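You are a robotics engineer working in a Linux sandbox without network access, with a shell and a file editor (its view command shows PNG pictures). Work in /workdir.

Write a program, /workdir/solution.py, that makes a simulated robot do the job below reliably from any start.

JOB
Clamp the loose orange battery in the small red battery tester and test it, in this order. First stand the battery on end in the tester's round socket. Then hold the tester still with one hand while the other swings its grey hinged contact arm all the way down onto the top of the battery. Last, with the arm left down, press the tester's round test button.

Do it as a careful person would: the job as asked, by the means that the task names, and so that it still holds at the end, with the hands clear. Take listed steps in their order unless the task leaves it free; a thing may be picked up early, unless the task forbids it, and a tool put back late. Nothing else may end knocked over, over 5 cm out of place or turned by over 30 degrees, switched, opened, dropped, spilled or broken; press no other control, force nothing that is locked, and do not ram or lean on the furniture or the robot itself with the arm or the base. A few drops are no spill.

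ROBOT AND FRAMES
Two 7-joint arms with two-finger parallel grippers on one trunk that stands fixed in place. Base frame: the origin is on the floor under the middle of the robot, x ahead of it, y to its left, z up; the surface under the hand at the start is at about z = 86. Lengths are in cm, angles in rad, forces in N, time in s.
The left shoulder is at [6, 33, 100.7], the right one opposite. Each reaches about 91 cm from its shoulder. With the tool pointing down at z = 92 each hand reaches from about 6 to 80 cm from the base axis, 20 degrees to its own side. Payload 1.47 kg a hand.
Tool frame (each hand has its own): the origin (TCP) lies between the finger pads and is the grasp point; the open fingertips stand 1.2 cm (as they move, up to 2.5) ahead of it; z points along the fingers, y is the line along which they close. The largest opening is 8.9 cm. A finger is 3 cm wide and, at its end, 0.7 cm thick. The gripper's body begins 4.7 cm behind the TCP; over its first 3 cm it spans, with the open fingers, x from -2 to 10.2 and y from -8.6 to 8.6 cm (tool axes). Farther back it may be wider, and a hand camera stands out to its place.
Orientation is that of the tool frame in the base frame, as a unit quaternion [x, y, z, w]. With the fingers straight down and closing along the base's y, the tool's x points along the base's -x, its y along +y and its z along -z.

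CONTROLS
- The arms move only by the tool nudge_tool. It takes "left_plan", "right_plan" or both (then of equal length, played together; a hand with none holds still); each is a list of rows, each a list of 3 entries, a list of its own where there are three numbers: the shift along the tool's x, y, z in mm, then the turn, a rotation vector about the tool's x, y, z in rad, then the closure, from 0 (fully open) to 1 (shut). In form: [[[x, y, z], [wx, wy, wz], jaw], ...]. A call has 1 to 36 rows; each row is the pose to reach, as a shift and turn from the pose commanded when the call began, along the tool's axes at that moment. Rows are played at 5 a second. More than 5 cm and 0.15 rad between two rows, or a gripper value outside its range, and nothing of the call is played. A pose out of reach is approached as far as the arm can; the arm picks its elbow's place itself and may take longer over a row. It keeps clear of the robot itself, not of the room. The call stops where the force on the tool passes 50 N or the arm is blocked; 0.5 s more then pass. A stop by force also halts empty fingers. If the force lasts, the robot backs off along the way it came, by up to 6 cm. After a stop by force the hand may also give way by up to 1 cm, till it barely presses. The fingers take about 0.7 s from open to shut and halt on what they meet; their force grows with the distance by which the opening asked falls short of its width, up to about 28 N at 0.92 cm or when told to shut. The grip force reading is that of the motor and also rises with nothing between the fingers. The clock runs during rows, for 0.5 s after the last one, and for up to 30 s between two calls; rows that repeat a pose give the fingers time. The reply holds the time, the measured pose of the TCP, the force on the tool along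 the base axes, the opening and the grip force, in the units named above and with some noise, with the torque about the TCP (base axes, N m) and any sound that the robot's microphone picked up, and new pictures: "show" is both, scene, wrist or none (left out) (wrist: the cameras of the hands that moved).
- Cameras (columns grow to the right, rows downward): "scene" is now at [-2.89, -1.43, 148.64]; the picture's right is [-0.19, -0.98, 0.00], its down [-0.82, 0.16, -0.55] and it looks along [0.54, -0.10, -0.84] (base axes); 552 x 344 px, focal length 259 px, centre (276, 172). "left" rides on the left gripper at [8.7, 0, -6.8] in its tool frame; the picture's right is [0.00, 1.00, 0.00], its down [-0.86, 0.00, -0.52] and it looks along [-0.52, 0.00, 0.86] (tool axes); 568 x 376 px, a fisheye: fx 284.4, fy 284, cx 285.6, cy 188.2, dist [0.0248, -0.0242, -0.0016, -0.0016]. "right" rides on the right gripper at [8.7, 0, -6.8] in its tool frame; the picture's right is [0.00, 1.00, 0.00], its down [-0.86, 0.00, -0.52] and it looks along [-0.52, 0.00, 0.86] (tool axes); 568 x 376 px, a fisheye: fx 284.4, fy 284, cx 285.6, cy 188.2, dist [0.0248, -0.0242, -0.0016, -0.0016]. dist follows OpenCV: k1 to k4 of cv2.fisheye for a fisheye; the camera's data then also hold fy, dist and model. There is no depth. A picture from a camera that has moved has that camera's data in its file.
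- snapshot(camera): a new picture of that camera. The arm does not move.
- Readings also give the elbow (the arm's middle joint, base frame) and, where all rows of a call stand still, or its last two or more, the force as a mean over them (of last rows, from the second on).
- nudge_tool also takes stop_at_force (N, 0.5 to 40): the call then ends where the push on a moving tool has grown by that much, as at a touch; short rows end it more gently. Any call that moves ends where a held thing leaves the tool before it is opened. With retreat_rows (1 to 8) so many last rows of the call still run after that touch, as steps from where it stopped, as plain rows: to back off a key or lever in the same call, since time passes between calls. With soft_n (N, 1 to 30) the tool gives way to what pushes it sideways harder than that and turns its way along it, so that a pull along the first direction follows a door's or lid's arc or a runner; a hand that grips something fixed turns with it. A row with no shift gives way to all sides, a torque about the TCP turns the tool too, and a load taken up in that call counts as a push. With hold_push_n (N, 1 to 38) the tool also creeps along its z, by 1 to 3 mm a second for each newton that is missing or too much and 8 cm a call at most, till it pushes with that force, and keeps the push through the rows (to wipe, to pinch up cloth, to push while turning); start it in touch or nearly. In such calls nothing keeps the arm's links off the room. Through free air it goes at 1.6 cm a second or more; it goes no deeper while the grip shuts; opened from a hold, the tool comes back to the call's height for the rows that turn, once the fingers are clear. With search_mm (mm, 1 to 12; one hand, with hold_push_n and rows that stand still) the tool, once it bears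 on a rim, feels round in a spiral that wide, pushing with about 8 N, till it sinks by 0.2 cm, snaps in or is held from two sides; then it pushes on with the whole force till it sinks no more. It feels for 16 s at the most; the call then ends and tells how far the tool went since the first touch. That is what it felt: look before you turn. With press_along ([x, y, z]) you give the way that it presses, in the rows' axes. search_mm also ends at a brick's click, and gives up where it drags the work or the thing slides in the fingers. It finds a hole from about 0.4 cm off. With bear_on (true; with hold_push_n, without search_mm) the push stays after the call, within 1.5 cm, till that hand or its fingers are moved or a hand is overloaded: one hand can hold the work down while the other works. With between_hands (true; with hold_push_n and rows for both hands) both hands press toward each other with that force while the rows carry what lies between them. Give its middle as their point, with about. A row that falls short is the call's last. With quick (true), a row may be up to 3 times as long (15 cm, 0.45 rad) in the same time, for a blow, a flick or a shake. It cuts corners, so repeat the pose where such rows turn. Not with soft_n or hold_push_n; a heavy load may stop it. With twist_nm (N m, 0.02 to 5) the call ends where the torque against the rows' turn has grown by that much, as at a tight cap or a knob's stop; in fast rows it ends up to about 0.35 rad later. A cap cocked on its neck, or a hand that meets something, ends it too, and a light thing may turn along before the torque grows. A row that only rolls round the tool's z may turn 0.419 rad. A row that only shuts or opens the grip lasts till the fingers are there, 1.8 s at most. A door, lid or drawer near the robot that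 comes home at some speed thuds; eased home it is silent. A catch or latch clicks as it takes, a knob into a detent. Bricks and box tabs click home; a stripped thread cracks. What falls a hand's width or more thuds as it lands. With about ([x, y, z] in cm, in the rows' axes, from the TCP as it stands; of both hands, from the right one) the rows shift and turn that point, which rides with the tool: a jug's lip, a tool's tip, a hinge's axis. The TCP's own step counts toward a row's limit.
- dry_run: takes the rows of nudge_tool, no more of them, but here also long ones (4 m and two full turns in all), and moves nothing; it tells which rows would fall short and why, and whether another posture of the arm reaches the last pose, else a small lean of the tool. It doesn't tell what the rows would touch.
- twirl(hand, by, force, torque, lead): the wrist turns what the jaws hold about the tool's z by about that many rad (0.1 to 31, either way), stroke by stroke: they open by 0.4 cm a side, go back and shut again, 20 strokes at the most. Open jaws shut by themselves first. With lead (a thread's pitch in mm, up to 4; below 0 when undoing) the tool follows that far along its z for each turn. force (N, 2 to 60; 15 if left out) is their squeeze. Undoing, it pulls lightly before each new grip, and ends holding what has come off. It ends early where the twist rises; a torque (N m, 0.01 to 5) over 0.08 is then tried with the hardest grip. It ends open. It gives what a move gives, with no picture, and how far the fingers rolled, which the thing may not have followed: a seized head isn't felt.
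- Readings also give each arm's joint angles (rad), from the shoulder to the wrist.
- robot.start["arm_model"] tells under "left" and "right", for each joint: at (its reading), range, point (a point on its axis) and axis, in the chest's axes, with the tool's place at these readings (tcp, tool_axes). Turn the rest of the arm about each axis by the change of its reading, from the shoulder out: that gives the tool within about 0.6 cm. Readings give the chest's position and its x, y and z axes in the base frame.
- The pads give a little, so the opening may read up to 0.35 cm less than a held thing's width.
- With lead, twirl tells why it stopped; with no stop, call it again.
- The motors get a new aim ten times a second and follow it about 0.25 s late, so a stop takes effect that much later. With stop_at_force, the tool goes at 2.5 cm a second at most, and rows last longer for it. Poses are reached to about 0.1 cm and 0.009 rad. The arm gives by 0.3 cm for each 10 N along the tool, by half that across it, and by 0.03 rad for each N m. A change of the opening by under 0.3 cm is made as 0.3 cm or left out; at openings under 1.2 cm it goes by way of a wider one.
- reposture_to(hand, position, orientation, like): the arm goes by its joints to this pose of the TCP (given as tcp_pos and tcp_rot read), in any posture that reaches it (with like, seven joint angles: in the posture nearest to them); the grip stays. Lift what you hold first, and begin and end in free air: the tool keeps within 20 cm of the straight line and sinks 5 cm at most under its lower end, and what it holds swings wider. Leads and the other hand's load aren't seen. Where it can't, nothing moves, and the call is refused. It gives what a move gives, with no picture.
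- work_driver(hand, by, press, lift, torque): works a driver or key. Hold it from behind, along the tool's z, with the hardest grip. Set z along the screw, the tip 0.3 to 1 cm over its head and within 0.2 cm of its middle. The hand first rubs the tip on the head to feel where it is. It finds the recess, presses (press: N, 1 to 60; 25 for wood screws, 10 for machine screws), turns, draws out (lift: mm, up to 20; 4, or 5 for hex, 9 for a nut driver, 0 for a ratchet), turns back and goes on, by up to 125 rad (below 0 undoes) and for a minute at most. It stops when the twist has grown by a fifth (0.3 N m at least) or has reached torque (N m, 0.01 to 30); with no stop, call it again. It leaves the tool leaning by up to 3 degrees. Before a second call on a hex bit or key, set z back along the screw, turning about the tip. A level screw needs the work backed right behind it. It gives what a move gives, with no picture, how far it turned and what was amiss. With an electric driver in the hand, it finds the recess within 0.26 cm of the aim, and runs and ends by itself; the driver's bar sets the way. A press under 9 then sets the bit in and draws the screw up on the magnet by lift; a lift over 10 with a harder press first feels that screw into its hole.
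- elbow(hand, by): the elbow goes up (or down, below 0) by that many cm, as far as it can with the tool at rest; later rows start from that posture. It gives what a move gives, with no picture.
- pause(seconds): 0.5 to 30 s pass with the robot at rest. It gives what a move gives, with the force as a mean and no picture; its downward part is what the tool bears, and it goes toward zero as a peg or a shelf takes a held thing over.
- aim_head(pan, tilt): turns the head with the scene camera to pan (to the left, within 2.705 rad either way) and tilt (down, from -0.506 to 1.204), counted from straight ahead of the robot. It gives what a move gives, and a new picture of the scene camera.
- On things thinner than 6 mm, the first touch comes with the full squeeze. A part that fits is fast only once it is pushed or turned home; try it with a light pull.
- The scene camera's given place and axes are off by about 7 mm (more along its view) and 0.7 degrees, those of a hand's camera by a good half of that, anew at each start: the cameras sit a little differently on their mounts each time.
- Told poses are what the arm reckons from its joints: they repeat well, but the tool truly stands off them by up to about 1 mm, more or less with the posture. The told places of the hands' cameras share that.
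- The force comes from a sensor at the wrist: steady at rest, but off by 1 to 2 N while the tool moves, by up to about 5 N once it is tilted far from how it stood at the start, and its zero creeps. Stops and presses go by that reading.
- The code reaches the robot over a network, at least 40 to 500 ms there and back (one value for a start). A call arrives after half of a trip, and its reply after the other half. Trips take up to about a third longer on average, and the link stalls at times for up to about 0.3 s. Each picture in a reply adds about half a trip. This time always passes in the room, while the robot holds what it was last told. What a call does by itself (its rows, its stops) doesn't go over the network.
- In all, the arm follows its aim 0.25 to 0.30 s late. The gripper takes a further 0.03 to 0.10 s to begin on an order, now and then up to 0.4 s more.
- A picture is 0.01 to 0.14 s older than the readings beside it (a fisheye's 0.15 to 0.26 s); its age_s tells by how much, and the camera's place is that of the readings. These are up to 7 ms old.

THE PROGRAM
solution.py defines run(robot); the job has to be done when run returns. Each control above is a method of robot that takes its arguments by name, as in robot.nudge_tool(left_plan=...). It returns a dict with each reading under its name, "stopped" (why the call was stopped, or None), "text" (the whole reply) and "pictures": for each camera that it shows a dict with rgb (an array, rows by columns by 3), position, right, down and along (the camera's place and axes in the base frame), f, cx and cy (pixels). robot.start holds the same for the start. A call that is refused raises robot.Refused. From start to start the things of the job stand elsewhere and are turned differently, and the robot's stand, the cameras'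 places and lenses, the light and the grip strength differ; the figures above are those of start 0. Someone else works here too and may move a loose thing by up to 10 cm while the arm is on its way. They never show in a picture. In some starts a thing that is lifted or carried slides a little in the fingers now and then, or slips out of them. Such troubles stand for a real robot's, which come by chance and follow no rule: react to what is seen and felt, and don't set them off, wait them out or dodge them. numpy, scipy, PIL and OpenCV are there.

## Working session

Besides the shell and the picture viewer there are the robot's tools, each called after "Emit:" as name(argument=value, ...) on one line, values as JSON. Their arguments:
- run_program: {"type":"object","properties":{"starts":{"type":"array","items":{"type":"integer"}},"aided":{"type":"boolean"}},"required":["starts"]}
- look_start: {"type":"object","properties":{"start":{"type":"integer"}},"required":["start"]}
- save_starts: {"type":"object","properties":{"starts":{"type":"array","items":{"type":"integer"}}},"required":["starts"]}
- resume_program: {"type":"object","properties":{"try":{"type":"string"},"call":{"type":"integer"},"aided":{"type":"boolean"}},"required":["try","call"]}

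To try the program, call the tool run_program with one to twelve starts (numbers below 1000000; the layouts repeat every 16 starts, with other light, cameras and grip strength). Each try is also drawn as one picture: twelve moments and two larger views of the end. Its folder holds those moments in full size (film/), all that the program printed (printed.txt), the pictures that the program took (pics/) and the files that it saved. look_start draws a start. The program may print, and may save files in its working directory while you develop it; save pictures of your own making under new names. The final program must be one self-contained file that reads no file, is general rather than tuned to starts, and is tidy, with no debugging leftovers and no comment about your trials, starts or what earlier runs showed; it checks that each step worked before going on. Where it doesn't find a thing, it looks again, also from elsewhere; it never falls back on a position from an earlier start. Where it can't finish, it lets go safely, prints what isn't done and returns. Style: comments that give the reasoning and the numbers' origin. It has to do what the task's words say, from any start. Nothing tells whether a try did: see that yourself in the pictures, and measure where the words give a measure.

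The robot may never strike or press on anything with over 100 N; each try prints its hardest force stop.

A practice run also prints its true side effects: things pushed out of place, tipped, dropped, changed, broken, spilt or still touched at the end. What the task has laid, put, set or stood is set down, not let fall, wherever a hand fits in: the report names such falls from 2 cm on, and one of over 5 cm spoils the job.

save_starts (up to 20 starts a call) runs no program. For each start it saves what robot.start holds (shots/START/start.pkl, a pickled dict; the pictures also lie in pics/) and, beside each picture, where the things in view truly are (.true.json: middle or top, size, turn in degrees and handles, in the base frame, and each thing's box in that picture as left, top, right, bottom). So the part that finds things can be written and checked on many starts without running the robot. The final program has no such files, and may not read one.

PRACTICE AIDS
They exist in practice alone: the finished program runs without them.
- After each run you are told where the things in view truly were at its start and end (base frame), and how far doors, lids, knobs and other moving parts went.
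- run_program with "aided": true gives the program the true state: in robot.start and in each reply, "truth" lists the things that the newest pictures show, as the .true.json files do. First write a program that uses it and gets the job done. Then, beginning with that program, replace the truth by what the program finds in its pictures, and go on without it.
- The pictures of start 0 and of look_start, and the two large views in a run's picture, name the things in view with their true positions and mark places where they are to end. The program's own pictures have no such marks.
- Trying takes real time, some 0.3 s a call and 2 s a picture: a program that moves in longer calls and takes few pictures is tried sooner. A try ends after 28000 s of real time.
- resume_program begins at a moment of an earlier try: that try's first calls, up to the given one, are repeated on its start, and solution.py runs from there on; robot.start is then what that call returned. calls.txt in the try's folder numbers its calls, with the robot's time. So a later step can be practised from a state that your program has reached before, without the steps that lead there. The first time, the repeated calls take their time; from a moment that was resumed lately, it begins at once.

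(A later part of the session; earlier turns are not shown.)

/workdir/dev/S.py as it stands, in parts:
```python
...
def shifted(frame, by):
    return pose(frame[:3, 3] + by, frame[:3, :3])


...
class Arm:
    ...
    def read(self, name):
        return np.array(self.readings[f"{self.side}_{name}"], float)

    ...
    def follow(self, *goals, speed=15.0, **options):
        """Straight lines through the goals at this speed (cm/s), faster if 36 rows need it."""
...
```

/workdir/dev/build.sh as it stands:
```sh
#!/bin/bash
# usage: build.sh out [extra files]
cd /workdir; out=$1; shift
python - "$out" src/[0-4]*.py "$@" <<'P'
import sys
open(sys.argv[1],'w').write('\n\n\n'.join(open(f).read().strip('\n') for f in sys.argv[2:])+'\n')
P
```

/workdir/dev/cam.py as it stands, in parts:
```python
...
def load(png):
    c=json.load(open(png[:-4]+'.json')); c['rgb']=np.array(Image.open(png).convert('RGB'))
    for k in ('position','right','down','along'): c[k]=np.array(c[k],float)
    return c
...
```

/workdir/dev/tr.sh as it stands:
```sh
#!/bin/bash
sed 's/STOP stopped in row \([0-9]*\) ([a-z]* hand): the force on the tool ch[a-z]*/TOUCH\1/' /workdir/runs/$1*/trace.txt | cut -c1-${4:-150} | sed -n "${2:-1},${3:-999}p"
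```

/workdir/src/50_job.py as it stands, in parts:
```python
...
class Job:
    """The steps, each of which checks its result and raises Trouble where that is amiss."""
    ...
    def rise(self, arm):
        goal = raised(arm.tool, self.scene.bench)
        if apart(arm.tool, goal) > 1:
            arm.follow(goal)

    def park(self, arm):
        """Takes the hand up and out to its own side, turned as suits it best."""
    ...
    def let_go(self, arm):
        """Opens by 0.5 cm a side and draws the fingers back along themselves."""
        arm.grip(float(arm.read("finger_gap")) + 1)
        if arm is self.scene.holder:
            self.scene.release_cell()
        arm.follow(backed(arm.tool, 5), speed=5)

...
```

Emit:
run_program(starts=[0,1,2,3,9,10], aided=true)

```text
start 0: the program ran to its end; ended at 251 s after 127 calls; force stops 0; side effects: none; picture: runs/018_start0/film.png
truly, at the start (base frame, cm): rechargeable battery middle [37.5, 7.0, 86.7], turned -90.0 degrees; tester slot top [42.2, -5.6, 87.9], turned -167.0 degrees; battery tester middle [39.0, -7.1, 90.2], turned -167.0 degrees; battery tester contact arm middle [42.7, -7.8, 95.6], turned to 95.0 degrees (shut 0.0, open 95.0); battery tester test button middle [36.7, -6.1, 87.7], slid to -0.0 (shut 0.0, open 0.2); rechargeable battery middle [34.5, -30.0, 86.7], turned -90.0 degrees; checked tea towel middle [62.7, 19.8, 86.1], its own corners [[50.5, 32.3, 86.1], [50.0, 8.5, 86.1], [74.1, 7.8, 86.1], [74.6, 31.7, 86.1]], 100% lying open; rolled socks middle [53.5, -42.0, 88.3]
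truly, at the end (base frame, cm): rechargeable battery middle [42.2, -5.5, 90.5], turned -68.0 degrees; tester slot top [42.2, -5.5, 87.9], turned -167.0 degrees; battery tester middle [39.0, -7.0, 90.2], turned -167.0 degrees; battery tester contact arm middle [42.1, -5.2, 93.5], turned to 4.6 degrees (shut 0.0, open 95.0); battery tester test button middle [36.7, -6.1, 87.7], slid to -0.0 (shut 0.0, open 0.2); rechargeable battery middle [34.5, -30.0, 86.7], turned -90.0 degrees; rolled socks middle [53.5, -42.0, 88.3]; press stud middle [54.0, -55.8, 86.6], turned -90.0 degrees; press stud middle [54.7, -59.0, 86.6], turned -90.0 degrees; press stud middle [54.0, -62.2, 86.6], turned -90.0 degrees; press stud middle [57.6, -57.9, 86.6], turned -90.0 degrees; press stud middle [59.0, -54.3, 86.6], turned -90.0 degrees; stud tray middle [57.0, -59.0, 86.6], turned -90.0 degrees; press stud middle [56.2, -61.4, 86.6], turned -90.0 degrees; stud press lever middle [60.4, -77.0, 112.7], turned to -0.0 degrees (shut 0.0, open 28.0); press stud middle [57.6, -59.7, 86.6], turned -90.0 degrees
truly, parts that move: battery tester contact arm turns from 0 (shut) to 95 (open) degrees: 95 at the start, 3.4 to 95 on the way, 4.6 at the end; battery tester test button slides from 0 (shut) to 2 (open) mm: -0 at the start, -0 to 2 on the way, -0 at the end; stud press lever turns from 0 (shut) to 28 (open) degrees: -0 at the start, -0 to -0 on the way, -0 at the end; middle bench drawer slides from 0 (shut) to 328 (open) mm: 0 at the start, 0 to 0 on the way, 0 at the end; battery charger power switch slides from 0 (shut) to 12 (open) mm: 0 at the start, 0 to 0 on the way, 0 at the end; wind-up lantern power switch slides from 0 (shut) to 12 (open) mm: -0 at the start, -0 to -0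 on the way, -0 at the end; battery charger fast switch slides from 0 (shut) to 12 (open) mm: 0 at the start, 0 to 0 on the way, 0 at the end; felt pads drawer slides from 0 (shut) to 105 (open) mm: 0 at the start, 0 to 0 on the way, 0 at the end
fault cellmoved
pecks 3 peck[-0.02  0.08 -0.73] home -0.15 home -0.11
1 x Trying to pick the battery up: the battery isn't seen where it lay
1 x Done: the battery is

start 1: the program ran to its end; ended at 239 s after 139 calls; force stops 0; side effects: none; picture: runs/018_start1/film.png
truly, at the start (base frame, cm): rechargeable battery middle [37.5, 12.0, 86.7], turned -90.0 degrees; tester slot top [50.1, -1.2, 87.9], turned -166.0 degrees; battery tester middle [46.9, -2.9, 90.2], turned -166.0 degrees; battery tester contact arm middle [50.6, -3.4, 95.6], turned to 95.0 degrees (shut 0.0, open 95.0); battery tester test button middle [44.6, -1.9, 87.7], slid to -0.0 (shut 0.0, open 0.2); rechargeable battery middle [34.5, -25.0, 86.7], turned -90.0 degrees; rolled socks middle [53.5, -37.0, 88.3]; checked tea towel middle [62.7, 24.8, 86.1], its own corners [[50.5, 37.3, 86.1], [50.0, 13.5, 86.1], [74.1, 12.8, 86.1], [74.6, 36.7, 86.1]], 100% lying open; rolled socks middle [62.5, -37.0, 88.6]; middle bench drawer middle [42.2, -8.3, 72.2], slid to 0.0 (shut 0.0, open 32.8)
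truly, at the end (base frame, cm): rechargeable battery middle [50.1, -1.1, 90.5], turned -74.0 degrees; tester slot top [50.1, -1.1, 87.9], turned -165.0 degrees; battery tester middle [46.9, -2.7, 90.2], turned -165.0 degrees; battery tester contact arm middle [50.0, -0.8, 93.5], turned to 5.0 degrees (shut 0.0, open 95.0); battery tester test button middle [44.6, -1.8, 87.7], slid to -0.0 (shut 0.0, open 0.2); rechargeable battery middle [34.5, -25.0, 86.7], turned -90.0 degrees; rolled socks middle [53.5, -37.0, 88.3]; press stud middle [54.0, -50.8, 86.6], turned -90.0 degrees; stud press lever middle [60.4, -72.0, 112.7], turned to -0.0 degrees (shut 0.0, open 28.0); press stud middle [54.7, -54.0, 86.6], turned -90.0 degrees; press stud middle [54.0, -57.2, 86.6], turned -90.0 degrees; press stud middle [56.2, -56.4, 86.6], turned -90.0 degrees; press stud middle [57.6, -52.9, 86.6], turned -90.0 degrees; stud tray middle [57.0, -54.0, 86.6], turned -90.0 degrees; press stud middle [57.6, -54.7, 86.6], turned -90.0 degrees; press stud middle [59.0, -49.3, 86.6], turned -90.0 degrees
truly, parts that move: battery tester contact arm turns from 0 (shut) to 95 (open) degrees: 95 at the start, 3.1 to 95 on the way, 5 at the end; battery tester test button slides from 0 (shut) to 2 (open) mm: -0 at the start, -0 to 2 on the way, -0 at the end; middle bench drawer slides from 0 (shut) to 328 (open) mm: 0 at the start, 0 to 0 on the way, 0 at the end; stud press lever turns from 0 (shut) to 28 (open) degrees: -0 at the start, -0 to -0 on the way, -0 at the end; battery charger power switch slides from 0 (shut) to 12 (open) mm: 0 at the start, 0 to 0 on the way, 0 at the end; battery charger fast switch slides from 0 (shut) to 12 (open) mm: 0 at the start, 0 to 0 on the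 way, 0 at the end; battery charger contact arm turns from 0 (shut) to 95 (open) degrees: 95 at the start, 95 to 95 on the way, 95 at the end; wind-up lantern crank turns from 0 (shut) to 360 (open) degrees: -0 at the start, -0 to -0 on the way, -0 at the end
fault hoist
pecks 4 peck[-0.16 -0.05 -0.68] home -0.25 home -0.18
1 x Done: the battery is

start 2: the program ran to its end; ended at 333 s after 156 calls; force stops 0; side effects: none; picture: runs/018_start2/film.png
truly, at the start (base frame, cm): rechargeable battery middle [37.5, 2.0, 86.7], turned -90.0 degrees; tester slot top [43.9, -3.1, 87.9], turned -141.0 degrees; battery tester middle [41.7, -5.9, 90.2], turned -141.0 degrees; battery tester contact arm middle [45.3, -4.9, 95.6], turned to 95.0 degrees (shut 0.0, open 95.0); battery tester test button middle [39.2, -6.0, 87.7], slid to -0.0 (shut 0.0, open 0.2); rechargeable battery middle [34.5, -35.0, 86.7], turned -90.0 degrees; checked tea towel middle [62.7, 14.8, 86.1], its own corners [[50.5, 27.3, 86.1], [50.0, 3.5, 86.1], [74.1, 2.8, 86.1], [74.6, 26.7, 86.1]], 100% lying open; rolled socks middle [53.5, -47.0, 88.3]; middle bench drawer middle [42.2, -18.3, 72.2], slid to 0.0 (shut 0.0, open 32.8)
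truly, at the end (base frame, cm): rechargeable battery middle [40.5, -7.0, 90.5], turned -22.0 degrees; tester slot top [40.5, -7.0, 87.9], turned -142.0 degrees; battery tester middle [38.2, -9.7, 90.2], turned -142.0 degrees; battery tester contact arm middle [40.3, -6.7, 93.5], turned to 4.8 degrees (shut 0.0, open 95.0); battery tester test button middle [35.7, -9.8, 87.7], slid to -0.0 (shut 0.0, open 0.2); rechargeable battery middle [34.5, -35.0, 86.7], turned -90.0 degrees; rolled socks middle [53.5, -47.0, 88.3]; press stud middle [54.0, -60.8, 86.6], turned -90.0 degrees; press stud middle [54.7, -64.0, 86.6], turned -90.0 degrees; rolled socks middle [62.5, -47.0, 88.6]; press stud middle [59.0, -59.3, 86.6], turned -90.0 degrees; press stud middle [54.0, -67.2, 86.6], turned -90.0 degrees
truly, parts that move: battery tester contact arm turns from 0 (shut) to 95 (open) degrees: 95 at the start, 3.4 to 95 on the way, 4.8 at the end; battery tester test button slides from 0 (shut) to 2 (open) mm: -0 at the start, -0 to 2 on the way, -0 at the end; middle bench drawer slides from 0 (shut) to 328 (open) mm: 0 at the start, 0 to 0 on the way, 0 at the end; battery charger power switch slides from 0 (shut) to 12 (open) mm: 0 at the start, 0 to 0 on the way, 0 at the end; wind-up lantern power switch slides from 0 (shut) to 12 (open) mm: -0 at the start, -0 to -0 on the way, -0 at the end; left bench drawer slides from 0 (shut) to 328 (open) mm: 0 at the start, 0 to 0 on the way, 0 at the end; wind-up lantern crank turns from 0 (shut) to 360 (open) degrees: -0 at the start, -0 to -0 on the way, -0 at the end; clothes peg jaw turns from 0 (shut) to 17 (open) degrees: -0 at the start, -0 to -0 on the way, -0 at the end
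fault relay
pecks 1 peck[-0.07  0.   -0.57] home -0.22 home -0.10
1 x Trying to stand it in the socket: forced
1 x Trying to pick the battery up: the tester isn't seen where it stood
1 x Done: the battery is

start 3: the program ran to its end; ended at 244 s after 139 calls; force stops 0; side effects: none; picture: runs/018_start3/film.png
truly, at the start (base frame, cm): rechargeable battery middle [37.5, 2.0, 86.7], turned -90.0 degrees; tester slot top [44.2, 3.8, 87.9], turned -78.0 degrees; battery tester middle [45.6, 0.5, 90.2], turned -78.0 degrees; battery tester contact arm middle [46.4, 4.3, 95.6], turned to 95.0 degrees (shut 0.0, open 95.0); battery tester test button middle [44.7, -1.7, 87.7], slid to -0.0 (shut 0.0, open 0.2); rechargeable battery middle [34.5, -35.0, 86.7], turned -90.0 degrees; checked tea towel middle [62.7, 14.8, 86.1], its own corners [[50.5, 27.3, 86.1], [50.0, 3.5, 86.1], [74.1, 2.8, 86.1], [74.6, 26.7, 86.1]], 100% lying open
truly, at the end (base frame, cm): rechargeable battery middle [44.0, 3.8, 90.5], turned 93.0 degrees; tester slot top [44.0, 3.8, 87.9], turned -77.0 degrees; battery tester middle [45.5, 0.5, 90.2], turned -77.0 degrees; battery tester contact arm middle [43.7, 3.7, 93.5], turned to 5.1 degrees (shut 0.0, open 95.0); battery tester test button middle [44.6, -1.8, 87.7], slid to -0.0 (shut 0.0, open 0.2); rechargeable battery middle [34.5, -35.0, 86.7], turned -90.0 degrees; rolled socks middle [53.5, -47.0, 88.3]; press stud middle [54.0, -60.8, 86.6], turned -90.0 degrees; press stud middle [54.7, -64.0, 86.6], turned -90.0 degrees; rolled socks middle [62.5, -47.0, 88.6]; press stud middle [59.0, -59.3, 86.6], turned -90.0 degrees; press stud middle [54.0, -67.2, 86.6], turned -90.0 degrees
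truly, parts that move: battery tester contact arm turns from 0 (shut) to 95 (open) degrees: 95 at the start, 3.9 to 95 on the way, 5.1 at the end; battery tester test button slides from 0 (shut) to 2 (open) mm: -0 at the start, -0 to 2 on the way, -0 at the end; wind-up lantern power switch slides from 0 (shut) to 12 (open) mm: -0 at the start, -0 to -0 on the way, -0 at the end; middle bench drawer slides from 0 (shut) to 328 (open) mm: 0 at the start, 0 to 0 on the way, 0 at the end; battery charger power switch slides from 0 (shut) to 12 (open) mm: 0 at the start, 0 to 0 on the way, 0 at the end; left bench drawer slides from 0 (shut) to 328 (open) mm: 0 at the start, 0 to 0 on the way, 0 at the end; wind-up lantern crank turns from 0 (shut) to 360 (open) degrees: -0 at the start, -0 to -0 on the way, -0 at the end; battery charger fast switch slides from 0 (shut) to 12 (open) mm: 0 at the start, 0 to 0 on the way, 0 at the end
fault drophigh
pecks 1 peck[-0.02  0.06 -0.42] home -0.19 home -0.02
1 x Trying to stand it in the socket: the socket can't be reached in this grip
1 x Trying to pick the battery up: the battery isn't seen where it lay
1 x Done: the battery is

start 9: the program ran to its end; ended at 202 s after 111 calls; force stops 0; side effects: none; picture: runs/018_start9/film.png
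truly, at the start (base frame, cm): rechargeable battery middle [37.5, 7.0, 86.7], turned -90.0 degrees; tester slot top [40.7, -4.9, 87.9], turned 83.0 degrees; battery tester middle [40.4, -1.4, 90.2], turned 83.0 degrees; battery tester contact arm middle [38.4, -4.7, 95.6], turned to 95.0 degrees (shut 0.0, open 95.0); battery tester test button middle [42.0, 0.4, 87.7], slid to -0.0 (shut 0.0, open 0.2); rechargeable battery middle [34.5, -30.0, 86.7], turned -90.0 degrees; checked tea towel middle [62.7, 19.8, 86.1], its own corners [[50.5, 32.3, 86.1], [50.0, 8.5, 86.1], [74.1, 7.8, 86.1], [74.6, 31.7, 86.1]], 100% lying open
truly, at the end (base frame, cm): rechargeable battery middle [40.8, -4.9, 90.5], turned 175.0 degrees; tester slot top [40.7, -4.9, 87.9], turned 83.0 degrees; battery tester middle [40.4, -1.4, 90.2], turned 83.0 degrees; battery tester contact arm middle [41.1, -5.0, 93.5], turned to 4.8 degrees (shut 0.0, open 95.0); battery tester test button middle [42.1, 0.4, 87.7], slid to -0.0 (shut 0.0, open 0.2); rechargeable battery middle [34.5, -30.0, 86.7], turned -90.0 degrees; rolled socks middle [53.5, -42.0, 88.3]; press stud middle [54.0, -55.8, 86.6], turned -90.0 degrees; press stud middle [54.7, -59.0, 86.6], turned -90.0 degrees; press stud middle [54.0, -62.2, 86.6], turned -90.0 degrees; felt pads drawer middle [42.0, -85.5, 131.1], slid to 0.0 (shut 0.0, open 10.5); press stud middle [57.6, -57.9, 86.6], turned -90.0 degrees; press stud middle [59.0, -54.3, 86.6], turned -90.0 degrees; stud tray middle [57.0, -59.0, 86.6], turned -90.0 degrees; press stud middle [56.2, -61.4, 86.6], turned -90.0 degrees; stud press lever middle [60.4, -77.0, 112.7], turned to -0.0 degrees (shut 0.0, open 28.0)
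truly, parts that move: battery tester contact arm turns from 0 (shut) to 95 (open) degrees: 95 at the start, 3.6 to 95 on the way, 4.8 at the end; battery tester test button slides from 0 (shut) to 2 (open) mm: -0 at the start, -0 to 2 on the way, -0 at the end; stud press lever turns from 0 (shut) to 28 (open) degrees: -0 at the start, -0 to -0 on the way, -0 at the end; middle bench drawer slides from 0 (shut) to 328 (open) mm: 0 at the start, 0 to 0 on the way, 0 at the end; battery charger power switch slides from 0 (shut) to 12 (open) mm: 0 at the start, 0 to 0 on the way, 0 at the end; battery charger fast switch slides from 0 (shut) to 12 (open) mm: 0 at the start, 0 to 0 on the way, 0 at the end; battery charger contact arm turns from 0 (shut) to 95 (open) degrees: 95 at the start, 95 to 95 on the way, 95 at the end; wind-up lantern power switch slides from 0 (shut) to 12 (open) mm: -0 at the start, -0 to -0 on the way, -0 at the end
fault testermoved
pecks 1 peck[ 0.03 -0.06 -0.69] home -0.13 home -0.03
1 x Trying to stand it in the socket: the tester isn't seen where it stood
1 x Done: the battery is

start 10: the program ran to its end; ended at 267 s after 152 calls; force stops 0; side effects: none; picture: runs/018_start10/film.png
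truly, at the start (base frame, cm): rechargeable battery middle [37.5, 12.0, 86.7], turned -90.0 degrees; tester slot top [33.7, 2.3, 87.9], turned -32.0 degrees; battery tester middle [37.0, 1.1, 90.2], turned -32.0 degrees; battery tester contact arm middle [34.8, 4.2, 95.6], turned to 95.0 degrees (shut 0.0, open 95.0); battery tester test button middle [38.0, -1.2, 87.7], slid to -0.0 (shut 0.0, open 0.2); rechargeable battery middle [34.5, -25.0, 86.7], turned -90.0 degrees; checked tea towel middle [62.7, 24.8, 86.1], its own corners [[50.5, 37.3, 86.1], [50.0, 13.5, 86.1], [74.1, 12.8, 86.1], [74.6, 36.7, 86.1]], 100% lying open; rolled socks middle [53.5, -37.0, 88.3]
truly, at the end (base frame, cm): rechargeable battery middle [33.6, 2.2, 90.5], turned -110.0 degrees; tester slot top [33.7, 2.2, 87.9], turned -32.0 degrees; battery tester middle [37.1, 1.0, 90.2], turned -32.0 degrees; battery tester contact arm middle [33.5, 2.0, 93.5], turned to 5.1 degrees (shut 0.0, open 95.0); battery tester test button middle [38.0, -1.2, 87.7], slid to -0.0 (shut 0.0, open 0.2); rechargeable battery middle [34.5, -25.0, 86.7], turned -90.0 degrees; felt pads drawer middle [42.0, -80.5, 131.1], slid to 0.0 (shut 0.0, open 10.5); rolled socks middle [53.5, -37.0, 88.3]; press stud middle [54.0, -50.8, 86.6], turned -90.0 degrees; stud press lever middle [60.4, -72.0, 112.7], turned to -0.0 degrees (shut 0.0, open 28.0); press stud middle [54.7, -54.0, 86.6], turned -90.0 degrees; press stud middle [54.0, -57.2, 86.6], turned -90.0 degrees; press stud middle [56.2, -56.4, 86.6], turned -90.0 degrees; press stud middle [57.6, -52.9, 86.6], turned -90.0 degrees; stud tray middle [57.0, -54.0, 86.6], turned -90.0 degrees; press stud middle [57.6, -54.7, 86.6], turned -90.0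 degrees
truly, parts that move: battery tester contact arm turns from 0 (shut) to 95 (open) degrees: 95 at the start, 3.8 to 95 on the way, 5.1 at the end; battery tester test button slides from 0 (shut) to 2 (open) mm: -0 at the start, -0 to 2 on the way, -0 at the end; stud press lever turns from 0 (shut) to 28 (open) degrees: -0 at the start, -0 to -0 on the way, -0 at the end; middle bench drawer slides from 0 (shut) to 328 (open) mm: 0 at the start, 0 to 0 on the way, 0 at the end; left bench drawer slides from 0 (shut) to 328 (open) mm: 0 at the start, 0 to 0 on the way, 0 at the end; wind-up lantern power switch slides from 0 (shut) to 12 (open) mm: -0 at the start, -0 to -0 on the way, -0 at the end; battery charger contact arm turns from 0 (shut) to 95 (open) degrees: 95 at the start, 95 to 95 on the way, 95 at the end; wind-up lantern crank turns from 0 (shut) to 360 (open) degrees: -0 at the start, -0 to -0 on the way, -0 at the end
fault dropover
pecks 2 peck[ 0.   -0.01 -0.6 ] home -0.17 home -0.02
1 x Trying to stand it in the socket: the battery has slipped out of the fingers
1 x Done: the battery is
```

```bash
cd /workdir && grep -n "TRUTH\|Trying" runs/018_start2/trace.txt | cut -c1-130; n=$(grep -n "Trying to stand" runs/018_start2/trace.txt | cut -d: -f1); dev/tr.sh 018_start2 $n $((n+42)) 130; grep -n "TRUTH\|Trying" runs/018_start3/trace.txt runs/018_start10/trace.txt | cut -c10-140
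```

```text
9:   TRUTH ery:([37.5, 2.0, 86.7], -90.0, 90) ter:([41.7, -5.9, 90.2], -141.0, 0) arm:95.0 ton:-0.0
58:   TRUTH ery:([44.0, -3.0, 106.6], -41.0, 0) ter:([41.7, -5.9, 90.2], -141.0, 0) arm:95.0 ton:-0.0
61:Trying to stand it in the socket: forced
77:   TRUTH ery:([37.4, 2.1, 86.7], -90.0, 90) ter:([38.1, -9.7, 90.2], -142.0, 0) arm:95.0 ton:-0.0
85:Trying to pick the battery up: the tester isn't seen where it stood
114:   TRUTH ery:([40.3, -6.9, 106.6], -22.0, 1) ter:([38.1, -9.7, 90.2], -142.0, 0) arm:95.0 ton:-0.0
117:   TRUTH ery:([39.8, -6.1, 94.9], -22.0, 0) ter:([38.1, -9.7, 90.2], -142.0, 0) arm:95.0 ton:-0.0
123:   TRUTH ery:([40.3, -7.0, 93.2], -22.0, 1) ter:([38.1, -9.7, 90.2], -142.0, 0) arm:95.0 ton:-0.0
140:   TRUTH ery:([40.4, -6.9, 90.5], -22.0, 1) ter:([38.1, -9.7, 90.2], -142.0, 0) arm:95.0 ton:-0.0
151:   TRUTH ery:([40.3, -7.0, 90.5], -22.0, 1) ter:([38.1, -9.7, 90.2], -142.0, 0) arm:95.0 ton:-0.0
171:   TRUTH ery:([40.4, -7.0, 90.5], -22.0, 1) ter:([38.2, -9.8, 90.2], -142.0, 0) arm:4.8 ton:-0.0
179:   TRUTH ery:([40.5, -7.0, 90.5], -22.0, 1) ter:([38.2, -9.7, 90.2], -142.0, 0) arm:4.8 ton:-0.0
Trying to stand it in the socket: forced
#49 93.6 nudge l [ 53.34   5.24 108.93] F [0.6, -0.1, -0.2] g 8.88    
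#50 95.3 nudge r [ 42.16  -0.68 108.99] F [1.2, 0.8, -1.0] g 1.37    
   way right 0.9
#51 100.0 repos r [ 35.18   2.03 108.97] F [0.4, 1.2, -1.2] g 1.37    dq 0.02
#52 102.8 nudge r [35.21  1.98 96.92] F [0.8, 1.1, -1.3] g 1.37    
#53 106.5 nudge r [35.11  2.03 90.48] F [0.5, 1.1, -1.1] g 1.37 s=5   
#54 110.6 nudge r [35.16  2.03 88.72] F [0.8, 1.2, -0.5] g 1.37 s=3 TOUCH15 by as much as was asked; the commanded pose now   
#55 111.7 nudge r [35.16  2.   88.8 ] F [0.5, 1.0, -1.2] g 1.37    
#56 114.2 nudge r [35.16  2.02 88.68] F [0.6, 1.2, -0.8] g 2.35    
#57 116.4 nudge r [31.    2.   91.62] F [0.5, 1.1, -1.0] g 2.35    
   way left 0.1
#58 118.6 nudge r [ 31.     2.05 109.03] F [0.7, 1.7, -0.9] g 2.35    
#59 121.5 repos r [ 30.12 -45.93 118.05] F [0.0, -0.1, 0.0] g 2.35    dq 0.02
#60 123.8 repos l [ 35.     2.03 109.02] F [0.2, -0.2, 0.4] g 8.88    dq 0.04
#61 125.0 nudge l [ 35.04   2.01 106.57] F [0.2, -0.4, 0.3] g 8.88    
   TRUTH ery:([37.4, 2.1, 86.7], -90.0, 90) ter:([38.1, -9.7, 90.2], -142.0, 0) arm:95.0 ton:-0.0
   cell l True score 0.93 1.00/60  [37.46  2.1  86.74] [-1. -0.  0.] 
   way right 0.9
#64 128.9 nudge l [ 35.     2.03 108.97] F [0.3, -0.4, 0.1] g 8.88    
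#65 131.5 repos l [ 30.07  45.89 118.09] F [0.3, 0.0, 0.1] g 8.88    dq 0.02
#66 134.4 repos r [ 35.11   2.1  109.03] F [0.5, 1.0, -1.2] g 2.35    dq 0.02
#67 136.2 nudge r [34.95  2.07 99.55] F [0.6, 1.0, -1.1] g 3.65    
   tester r True 0.09/14 0.89/156 MOVED [38.13 -9.73 86.04] -141.8 [-0.36 -0.02  0.3 ]
Trying to pick the battery up: the tester isn't seen where it stood
#70 141.1 nudge r [ 34.95   2.06 109.1 ] F [0.9, 1.3, -0.9] g 3.65    
   way right 0.1
#71 143.3 repos r [ 34.94   2.07 109.05] F [0.0, 0.2, 0.0] g 3.65    dq 0.03
#72 145.1 nudge r [ 34.94   2.16 106.5 ] F [0.1, 0.3, -0.1] g 8.88    
   cell r True score 0.96 0.97/58  [37.51  2.03 86.74] [-1. -0. -0.] 
   way right 1.2
#75 148.9 nudge r [ 34.92   2.12 109.03] F [0.3, 0.2, -0.1] g 8.88    
#76 151.2 repos r [ 35.07   2.05 109.02] F [0.9, 1.3, -1.1] g 8.88    dq 0.10
#77 153.2 nudge r [35.2   2.02 99.57] F [0.3, 1.0, -1.1] g 3.6    
   tester r True 0.90/158  [38.13 -9.71 86.03] -141.7 [-0.36 -0.01  0.31]
   cell r True score 0.98 0.73/44  [37.49  2.04 86.72] [-1.  0. -0.] 
#80 160.0 nudge r [35.08  2.06 91.08] F [0.6, 0.9, -1.0] g 3.6 s=5   
   tester r True 0.93/138  [38.16 -9.71 86.02] -141.7 [-0.36 -0.02  0.34]
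   cell r True score 0.98 0.95/57  [37.48  2.04 86.72] [-1.    0.01  0.  ] 
#83 164.2 nudge r [35.08  1.99 89.56] F [0.7, 1.3, -0.9] g 3.6 s=5   
#84 166.9 nudge r [35.1   2.05 88.63] F [1.0, 1.4, -0.6] g 3.6 s=3 TOUCH9 by as much as was asked; the commanded pose now l  
#85 168.1 nudge r [35.07  2.02 88.73] F [0.9, 1.3, -1.1] g 3.6    
#86 170.1 nudge r [35.07  2.03 88.74] F [0.9, 1.1, -1.0] g 1.37    
start3/trace.txt:9:   TRUTH ery:([37.5, 2.0, 86.7], -90.0, 90) ter:([45.6, 0.5, 90.2], -78.0, 0) arm:95.0 ton:-0.0
start3/trace.txt:55:Trying to stand it in the socket: the socket can't be reached in this grip
start3/trace.txt:59:   TRUTH ery:([24.9, 3.5, 86.7], 87.0, 90) ter:([45.6, 0.5, 90.2], -78.0, 0) arm:95.0 ton:-0.0
start3/trace.txt:68:Trying to pick the battery up: the battery isn't seen where it lay
start3/trace.txt:95:   TRUTH ery:([44.1, 3.7, 107.2], 93.0, 1) ter:([45.6, 0.5, 90.2], -78.0, 0) arm:95.0 ton:-0.0
start3/trace.txt:98:   TRUTH ery:([43.1, 3.6, 94.8], 93.0, 1) ter:([45.6, 0.5, 90.2], -78.0, 0) arm:95.0 ton:-0.0
start3/trace.txt:104:   TRUTH ery:([44.3, 3.9, 93.1], 93.0, 1) ter:([45.6, 0.5, 90.2], -78.0, 0) arm:95.0 ton:-0.0
start3/trace.txt:121:   TRUTH ery:([44.2, 3.8, 90.8], 93.0, 1) ter:([45.6, 0.5, 90.2], -78.0, 0) arm:95.0 ton:-0.0
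start3/trace.txt:132:   TRUTH ery:([44.1, 3.9, 90.6], 93.0, 3) ter:([45.6, 0.6, 90.2], -78.0, 0) arm:95.0 ton:-0.0
start3/trace.txt:152:   TRUTH ery:([44.0, 3.8, 90.5], 93.0, 2) ter:([45.5, 0.5, 90.2], -77.0, 0) arm:5.1 ton:-0.0
start10/trace.txt:9:   TRUTH ery:([37.5, 12.0, 86.7], -90.0, 90) ter:([37.0, 1.1, 90.2], -32.0, 0) arm:95.0 ton:-0.0
start10/trace.txt:58:   TRUTH ery:([33.7, 2.3, 106.5], 78.0, 1) ter:([37.0, 1.1, 90.2], -32.0, 0) arm:95.0 ton:-0.0
start10/trace.txt:63:Trying to stand it in the socket: the battery has slipped out of the fingers
start10/trace.txt:70:   TRUTH ery:([29.8, -2.5, 86.7], 140.0, 90) ter:([37.0, 1.1, 90.2], -32.0, 0) arm:95.0 ton:-0.0
start10/trace.txt:106:   TRUTH ery:([33.7, 2.3, 106.6], -109.0, 1) ter:([37.0, 1.1, 90.2], -32.0, 0) arm:95.0 ton:-0.0
start10/trace.txt:109:   TRUTH ery:([33.2, 1.4, 94.8], -109.0, 0) ter:([37.0, 1.1, 90.2], -32.0, 0) arm:95.0 ton:-0.0
start10/trace.txt:115:   TRUTH ery:([33.7, 2.3, 93.2], -109.0, 1) ter:([37.0, 1.1, 90.2], -32.0, 0) arm:95.0 ton:-0.0
start10/trace.txt:136:   TRUTH ery:([33.6, 2.2, 90.5], -110.0, 1) ter:([37.0, 1.1, 90.2], -32.0, 0) arm:95.0 ton:-0.0
start10/trace.txt:148:   TRUTH ery:([33.6, 2.3, 90.6], -109.0, 3) ter:([37.0, 1.1, 90.2], -32.0, 0) arm:95.0 ton:-0.0
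start10/trace.txt:168:   TRUTH ery:([33.6, 2.3, 90.5], -110.0, 2) ter:([37.1, 1.1, 90.2], -32.0, 0) arm:5.1 ton:-0.0
start10/trace.txt:176:   TRUTH ery:([33.6, 2.2, 90.5], -110.0, 2) ter:([37.1, 1.0, 90.2], -32.0, 0) arm:5.1 ton:-0.0
```

View /workdir/runs/018_start2/film.png

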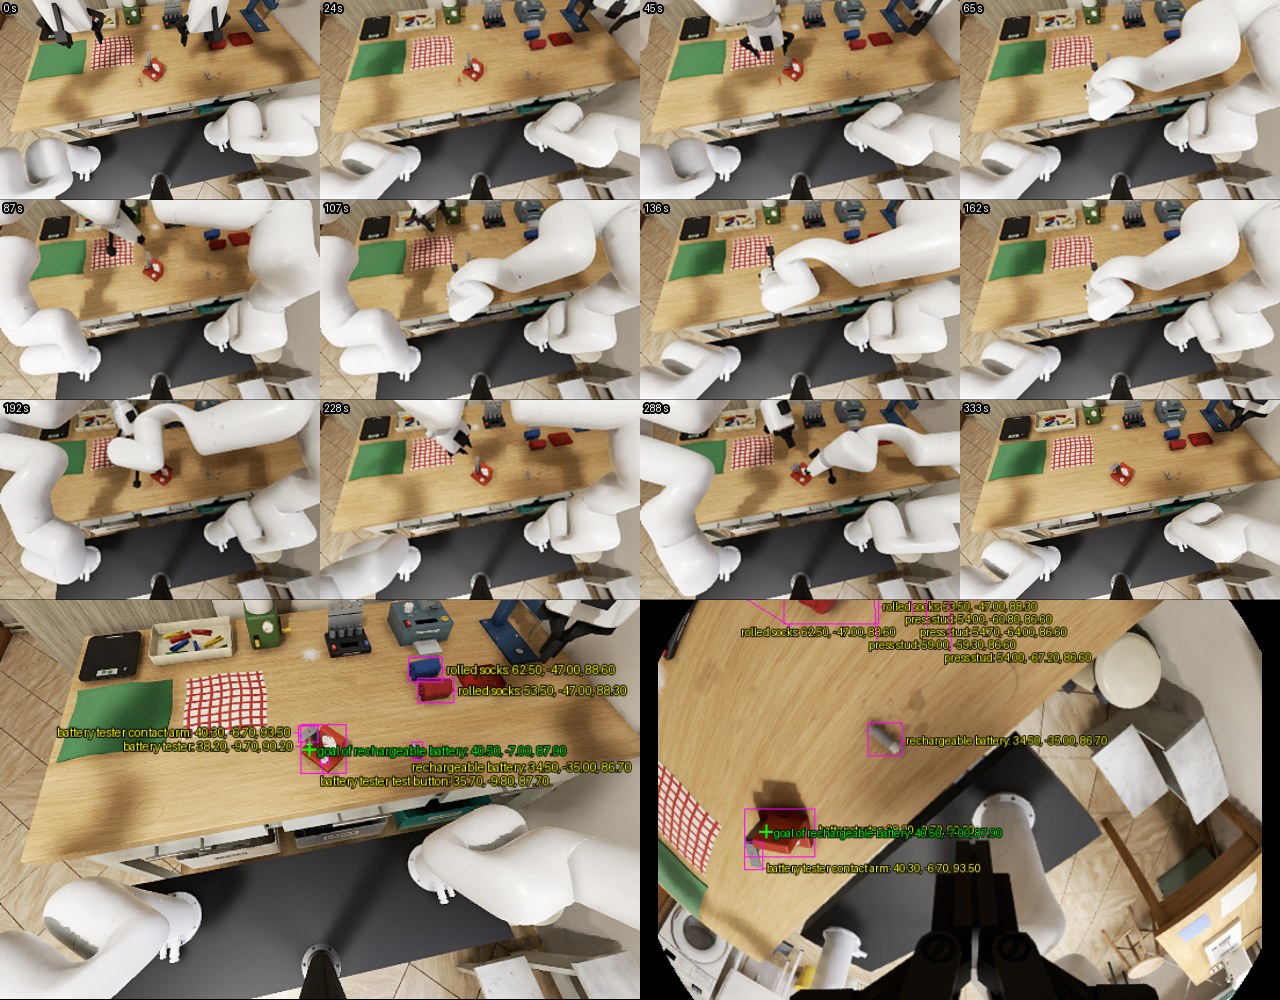

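```bash
cd /workdir && sed -n 46,56p runs/018_start2/calls.txt | cut -c1-260; cp solution.py /tmp/sol_fault.py; cat > solution.py <<'E'
def run(robot):
    s=robot.start
    print(s['right_joint angles'], s['right_elbow'], s['right_tcp_pos'])
    for c in ('scene','left','right'):
        print([(t['centre'],t['yaw']) for t in robot.snapshot(camera=c)['truth'] if t['name']=='battery tester'])
E
```

```text
46 89.6 s pause
47 90.1 s snapshot
48 92.1 s nudge_tool
49 93.6 s nudge_tool
50 95.3 s nudge_tool
51 100.0 s reposture_to
52 102.8 s nudge_tool
53 106.5 s nudge_tool
54 110.6 s nudge_tool
55 111.7 s nudge_tool
56 114.2 s nudge_tool
```

Emit:
resume_program(try="018_start2", call=51, aided=true)

```text
start 2: the program ran to its end; ended at 102 s after 3 calls; force stops 0; side effects: cell is still touched; picture: runs/019_start2/film.png
truly, at the start (base frame, cm): rechargeable battery middle [37.5, 2.0, 86.7], turned -90.0 degrees; tester slot top [43.9, -3.1, 87.9], turned -141.0 degrees; battery tester middle [41.7, -5.9, 90.2], turned -141.0 degrees; battery tester contact arm middle [45.3, -4.9, 95.6], turned to 95.0 degrees (shut 0.0, open 95.0); battery tester test button middle [39.2, -6.0, 87.7], slid to -0.0 (shut 0.0, open 0.2); rechargeable battery middle [34.5, -35.0, 86.7], turned -90.0 degrees; checked tea towel middle [62.7, 14.8, 86.1], its own corners [[50.5, 27.3, 86.1], [50.0, 3.5, 86.1], [74.1, 2.8, 86.1], [74.6, 26.7, 86.1]], 100% lying open; rolled socks middle [53.5, -47.0, 88.3]; middle bench drawer middle [42.2, -18.3, 72.2], slid to 0.0 (shut 0.0, open 32.8)
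truly, at the end (base frame, cm): rechargeable battery middle [37.5, 2.0, 106.9], turned -91.0 degrees; tester slot top [43.9, -3.1, 87.9], turned -141.0 degrees; battery tester middle [41.7, -5.9, 90.2], turned -141.0 degrees; battery tester contact arm middle [45.3, -4.9, 95.6], turned to 95.0 degrees (shut 0.0, open 95.0); battery tester test button middle [39.2, -6.0, 87.7], slid to -0.0 (shut 0.0, open 0.2); checked tea towel middle [62.7, 14.8, 86.1], its own corners [[50.5, 27.3, 86.1], [50.0, 3.5, 86.1], [74.1, 2.8, 86.1], [74.6, 26.7, 86.1]], 100% lying open; wind-up lantern power switch middle [83.6, 2.8, 89.0], slid to -0.0 (shut 0.0, open 1.2); wind-up lantern middle [89.0, 0.0, 98.3], turned -90.0 degrees; clothes peg middle [85.9, 16.2, 86.9], turned -67.0 degrees; battery charger power switch middle [77.5, -21.5, 88.4], slid to 0.0 (shut 0.0, open 1.2); wind-up lantern crank middle [89.0, -6.5, 89.5], turned to -0.0 degrees (shut 0.0, open 360.0); middle bench drawer middle [42.2, -18.3, 72.2], slid to 0.0 (shut 0.0, open 32.8); rechargeable battery middle [34.5, -35.0, 86.7], turned -90.0 degrees; clothes peg jaw middle [89.9, 17.6, 86.9], turned to -0.0 degrees (shut 0.0, open 17.0); clothes peg middle [88.2, 22.6, 86.9], turned -169.0 degrees
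truly, parts that move: battery tester contact arm turns from 0 (shut) to 95 (open) degrees: 95 at the start, 95 to 95 on the way, 95 at the end; battery tester test button slides from 0 (shut) to 2 (open) mm: -0 at the start, -0 to -0 on the way, -0 at the end; middle bench drawer slides from 0 (shut) to 328 (open) mm: 0 at the start, 0 to 0 on the way, 0 at the end; battery charger power switch slides from 0 (shut) to 12 (open) mm: 0 at the start, 0 to 0 on the way, 0 at the end; wind-up lantern power switch slides from 0 (shut) to 12 (open) mm: -0 at the start, -0 to -0 on the way, -0 at the end; left bench drawer slides from 0 (shut) to 328 (open) mm: 0 at the start, 0 to 0 on the way, 0 at the end; wind-up lantern crank turns from 0 (shut) to 360 (open) degrees: -0 at the start, -0 to -0 on the way, -0 at the end; clothes peg jaw turns from 0 (shut) to 17 (open) degrees: -0 at the start, -0 to -0 on the way, -0 at the end
[1.208, -0.365, 0.019, 2.327, -1.058, 1.07, 1.721] [3.91, -38.19, 129.91] [35.2, 2.01, 108.97]
[([41.7, -5.9, 90.2], -141.0)]
[([41.7, -5.9, 90.2], -141.0)]
[([41.7, -5.9, 90.2], -141.0)]
```

Emit:
resume_program(try="018_start2", call=54, aided=true)

```text
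start 2: the program ran to its end; ended at 113 s after 3 calls; force stops 0; side effects: cell is still touched; picture: runs/020_start2/film.png
truly, at the start (base frame, cm): rechargeable battery middle [37.5, 2.0, 86.7], turned -90.0 degrees; tester slot top [43.9, -3.1, 87.9], turned -141.0 degrees; battery tester middle [41.7, -5.9, 90.2], turned -141.0 degrees; battery tester contact arm middle [45.3, -4.9, 95.6], turned to 95.0 degrees (shut 0.0, open 95.0); battery tester test button middle [39.2, -6.0, 87.7], slid to -0.0 (shut 0.0, open 0.2); rechargeable battery middle [34.5, -35.0, 86.7], turned -90.0 degrees; checked tea towel middle [62.7, 14.8, 86.1], its own corners [[50.5, 27.3, 86.1], [50.0, 3.5, 86.1], [74.1, 2.8, 86.1], [74.6, 26.7, 86.1]], 100% lying open; rolled socks middle [53.5, -47.0, 88.3]; middle bench drawer middle [42.2, -18.3, 72.2], slid to 0.0 (shut 0.0, open 32.8)
truly, at the end (base frame, cm): rechargeable battery middle [37.4, 2.1, 86.7], turned -90.0 degrees; tester slot top [43.9, -3.1, 87.9], turned -141.0 degrees; battery tester middle [41.7, -5.9, 90.2], turned -141.0 degrees; battery tester contact arm middle [45.3, -4.9, 95.6], turned to 95.0 degrees (shut 0.0, open 95.0); battery tester test button middle [39.2, -6.0, 87.7], slid to -0.0 (shut 0.0, open 0.2); checked tea towel middle [62.7, 14.8, 86.1], its own corners [[50.5, 27.3, 86.1], [50.0, 3.5, 86.1], [74.1, 2.8, 86.1], [74.6, 26.7, 86.1]], 100% lying open; middle bench drawer middle [42.2, -18.3, 72.2], slid to 0.0 (shut 0.0, open 32.8); left bench drawer middle [42.2, 32.4, 72.1], slid to 0.0 (shut 0.0, open 32.8); wind-up lantern power switch middle [83.6, 2.8, 89.0], slid to -0.0 (shut 0.0, open 1.2); rechargeable battery middle [34.5, -35.0, 86.7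], turned -90.0 degrees; wind-up lantern middle [89.0, 0.0, 98.3], turned -90.0 degrees; battery charger power switch middle [77.5, -21.5, 88.4], slid to 0.0 (shut 0.0, open 1.2); wind-up lantern crank middle [89.0, -6.5, 89.5], turned to -0.0 degrees (shut 0.0, open 360.0)
truly, parts that move: battery tester contact arm turns from 0 (shut) to 95 (open) degrees: 95 at the start, 95 to 95 on the way, 95 at the end; battery tester test button slides from 0 (shut) to 2 (open) mm: -0 at the start, -0 to -0 on the way, -0 at the end; middle bench drawer slides from 0 (shut) to 328 (open) mm: 0 at the start, 0 to 0 on the way, 0 at the end; wind-up lantern power switch slides from 0 (shut) to 12 (open) mm: -0 at the start, -0 to -0 on the way, -0 at the end; battery charger power switch slides from 0 (shut) to 12 (open) mm: 0 at the start, 0 to 0 on the way, 0 at the end; wind-up lantern crank turns from 0 (shut) to 360 (open) degrees: -0 at the start, -0 to -0 on the way, -0 at the end; clothes peg jaw turns from 0 (shut) to 17 (open) degrees: -0 at the start, -0 to -0 on the way, -0 at the end; left bench drawer slides from 0 (shut) to 328 (open) mm: 0 at the start, 0 to 0 on the way, 0 at the end
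[1.114, -0.002, 0.073, 2.505, -1.449, 0.874, 2.335] [7.91, -28.19, 130.01] [35.17, 2.02, 88.7]
[([41.7, -5.9, 90.2], -141.0)]
[([41.7, -5.9, 90.2], -141.0)]
[([41.7, -5.9, 90.2], -141.0)]
```

```bash
cd /workdir && cat > /tmp/x2.py <<'E'
def run(robot):
    import pickle
    s0 = pickle.loads(START)
    for k in ('arm_model',): robot.start[k] = s0[k]
    job = Job(robot); r, l = job.arms['right'], job.arms['left']; r.opening = 0
    def t(n): print(n, r.read('joint angles'), r.read('tcp_rot'), [(t['centre'],t['yaw']) for c in ('scene','left','right') for t in robot.snapshot(camera=c)['truth'] if t['name']=='battery tester'][:1])
    r.follow(shifted(r.tool, .1*Z)); job.let_go(r); t('letgo'); job.rise(r); t('rise'); job.park(r); t('park')
E
python - <<'E'
import pickle
s=pickle.load(open('/workdir/shots/2/start.pkl','rb'))
open('/tmp/x2.py','a').write('START = %r\n'%pickle.dumps({'arm_model':s['arm_model']}))
E
dev/build.sh solution.py src/50_job.py /tmp/x2.py
```

```text
(no output)
```

Emit:
resume_program(try="018_start2", call=54, aided=true)

```text
start 2: the program ran to its end; ended at 127 s after 14 calls; force stops 0; side effects: none; picture: runs/021_start2/film.png
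truly, at the start (base frame, cm): rechargeable battery middle [37.5, 2.0, 86.7], turned -90.0 degrees; tester slot top [43.9, -3.1, 87.9], turned -141.0 degrees; battery tester middle [41.7, -5.9, 90.2], turned -141.0 degrees; battery tester contact arm middle [45.3, -4.9, 95.6], turned to 95.0 degrees (shut 0.0, open 95.0); battery tester test button middle [39.2, -6.0, 87.7], slid to -0.0 (shut 0.0, open 0.2); rechargeable battery middle [34.5, -35.0, 86.7], turned -90.0 degrees; checked tea towel middle [62.7, 14.8, 86.1], its own corners [[50.5, 27.3, 86.1], [50.0, 3.5, 86.1], [74.1, 2.8, 86.1], [74.6, 26.7, 86.1]], 100% lying open; rolled socks middle [53.5, -47.0, 88.3]; middle bench drawer middle [42.2, -18.3, 72.2], slid to 0.0 (shut 0.0, open 32.8)
truly, at the end (base frame, cm): rechargeable battery middle [37.4, 2.1, 86.7], turned -90.0 degrees; tester slot top [40.4, -7.0, 87.9], turned -142.0 degrees; battery tester middle [38.1, -9.7, 90.2], turned -142.0 degrees; battery tester contact arm middle [41.8, -8.8, 95.6], turned to 95.0 degrees (shut 0.0, open 95.0); battery tester test button middle [35.6, -9.8, 87.7], slid to -0.0 (shut 0.0, open 0.2); checked tea towel middle [62.7, 14.8, 86.1], its own corners [[50.5, 27.3, 86.1], [50.0, 3.5, 86.1], [74.1, 2.8, 86.1], [74.6, 26.7, 86.1]], 100% lying open; rechargeable battery middle [34.5, -35.0, 86.7], turned -90.0 degrees; wind-up lantern power switch middle [83.6, 2.8, 89.0], slid to -0.0 (shut 0.0, open 1.2); rolled socks middle [53.5, -47.0, 88.3]; wind-up lantern middle [89.0, 0.0, 98.3], turned -90.0 degrees; battery charger power switch middle [77.5, -21.5, 88.4], slid to 0.0 (shut 0.0, open 1.2); press stud middle [54.0, -60.8, 86.6], turned -90.0 degrees; wind-up lantern crank middle [89.0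, -6.5, 89.5], turned to -0.0 degrees (shut 0.0, open 360.0); press stud middle [54.7, -64.0, 86.6], turned -90.0 degrees; rolled socks middle [62.5, -47.0, 88.6]; clothes peg jaw middle [89.9, 17.6, 86.9], turned to -0.0 degrees (shut 0.0, open 17.0)
truly, parts that move: battery tester contact arm turns from 0 (shut) to 95 (open) degrees: 95 at the start, 95 to 95 on the way, 95 at the end; battery tester test button slides from 0 (shut) to 2 (open) mm: -0 at the start, -0 to -0 on the way, -0 at the end; middle bench drawer slides from 0 (shut) to 328 (open) mm: 0 at the start, 0 to 0 on the way, 0 at the end; wind-up lantern power switch slides from 0 (shut) to 12 (open) mm: -0 at the start, -0 to -0 on the way, -0 at the end; battery charger power switch slides from 0 (shut) to 12 (open) mm: 0 at the start, 0 to 0 on the way, 0 at the end; wind-up lantern crank turns from 0 (shut) to 360 (open) degrees: -0 at the start, -0 to -0 on the way, -0 at the end; clothes peg jaw turns from 0 (shut) to 17 (open) degrees: -0 at the start, -0 to -0 on the way, -0 at the end; left bench drawer slides from 0 (shut) to 328 (open) mm: 0 at the start, 0 to 0 on the way, 0 at the end
letgo [ 1.171 -0.119  0.143  2.545 -1.293  0.953  2.257] [0.886 0.001 0.463 0.   ] [([41.7, -5.9, 90.2], -141.0)]
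rise [ 1.222 -0.401  0.115  2.349 -1.002  1.15   1.751] [0.887 0.001 0.463 0.001] [([38.1, -9.7, 90.2], -142.0)]
park [ 0.791 -0.901 -0.578  1.913 -0.485  1.988  1.761] [ 0.708 -0.706  0.    -0.004] [([38.1, -9.7, 90.2], -142.0)]
```

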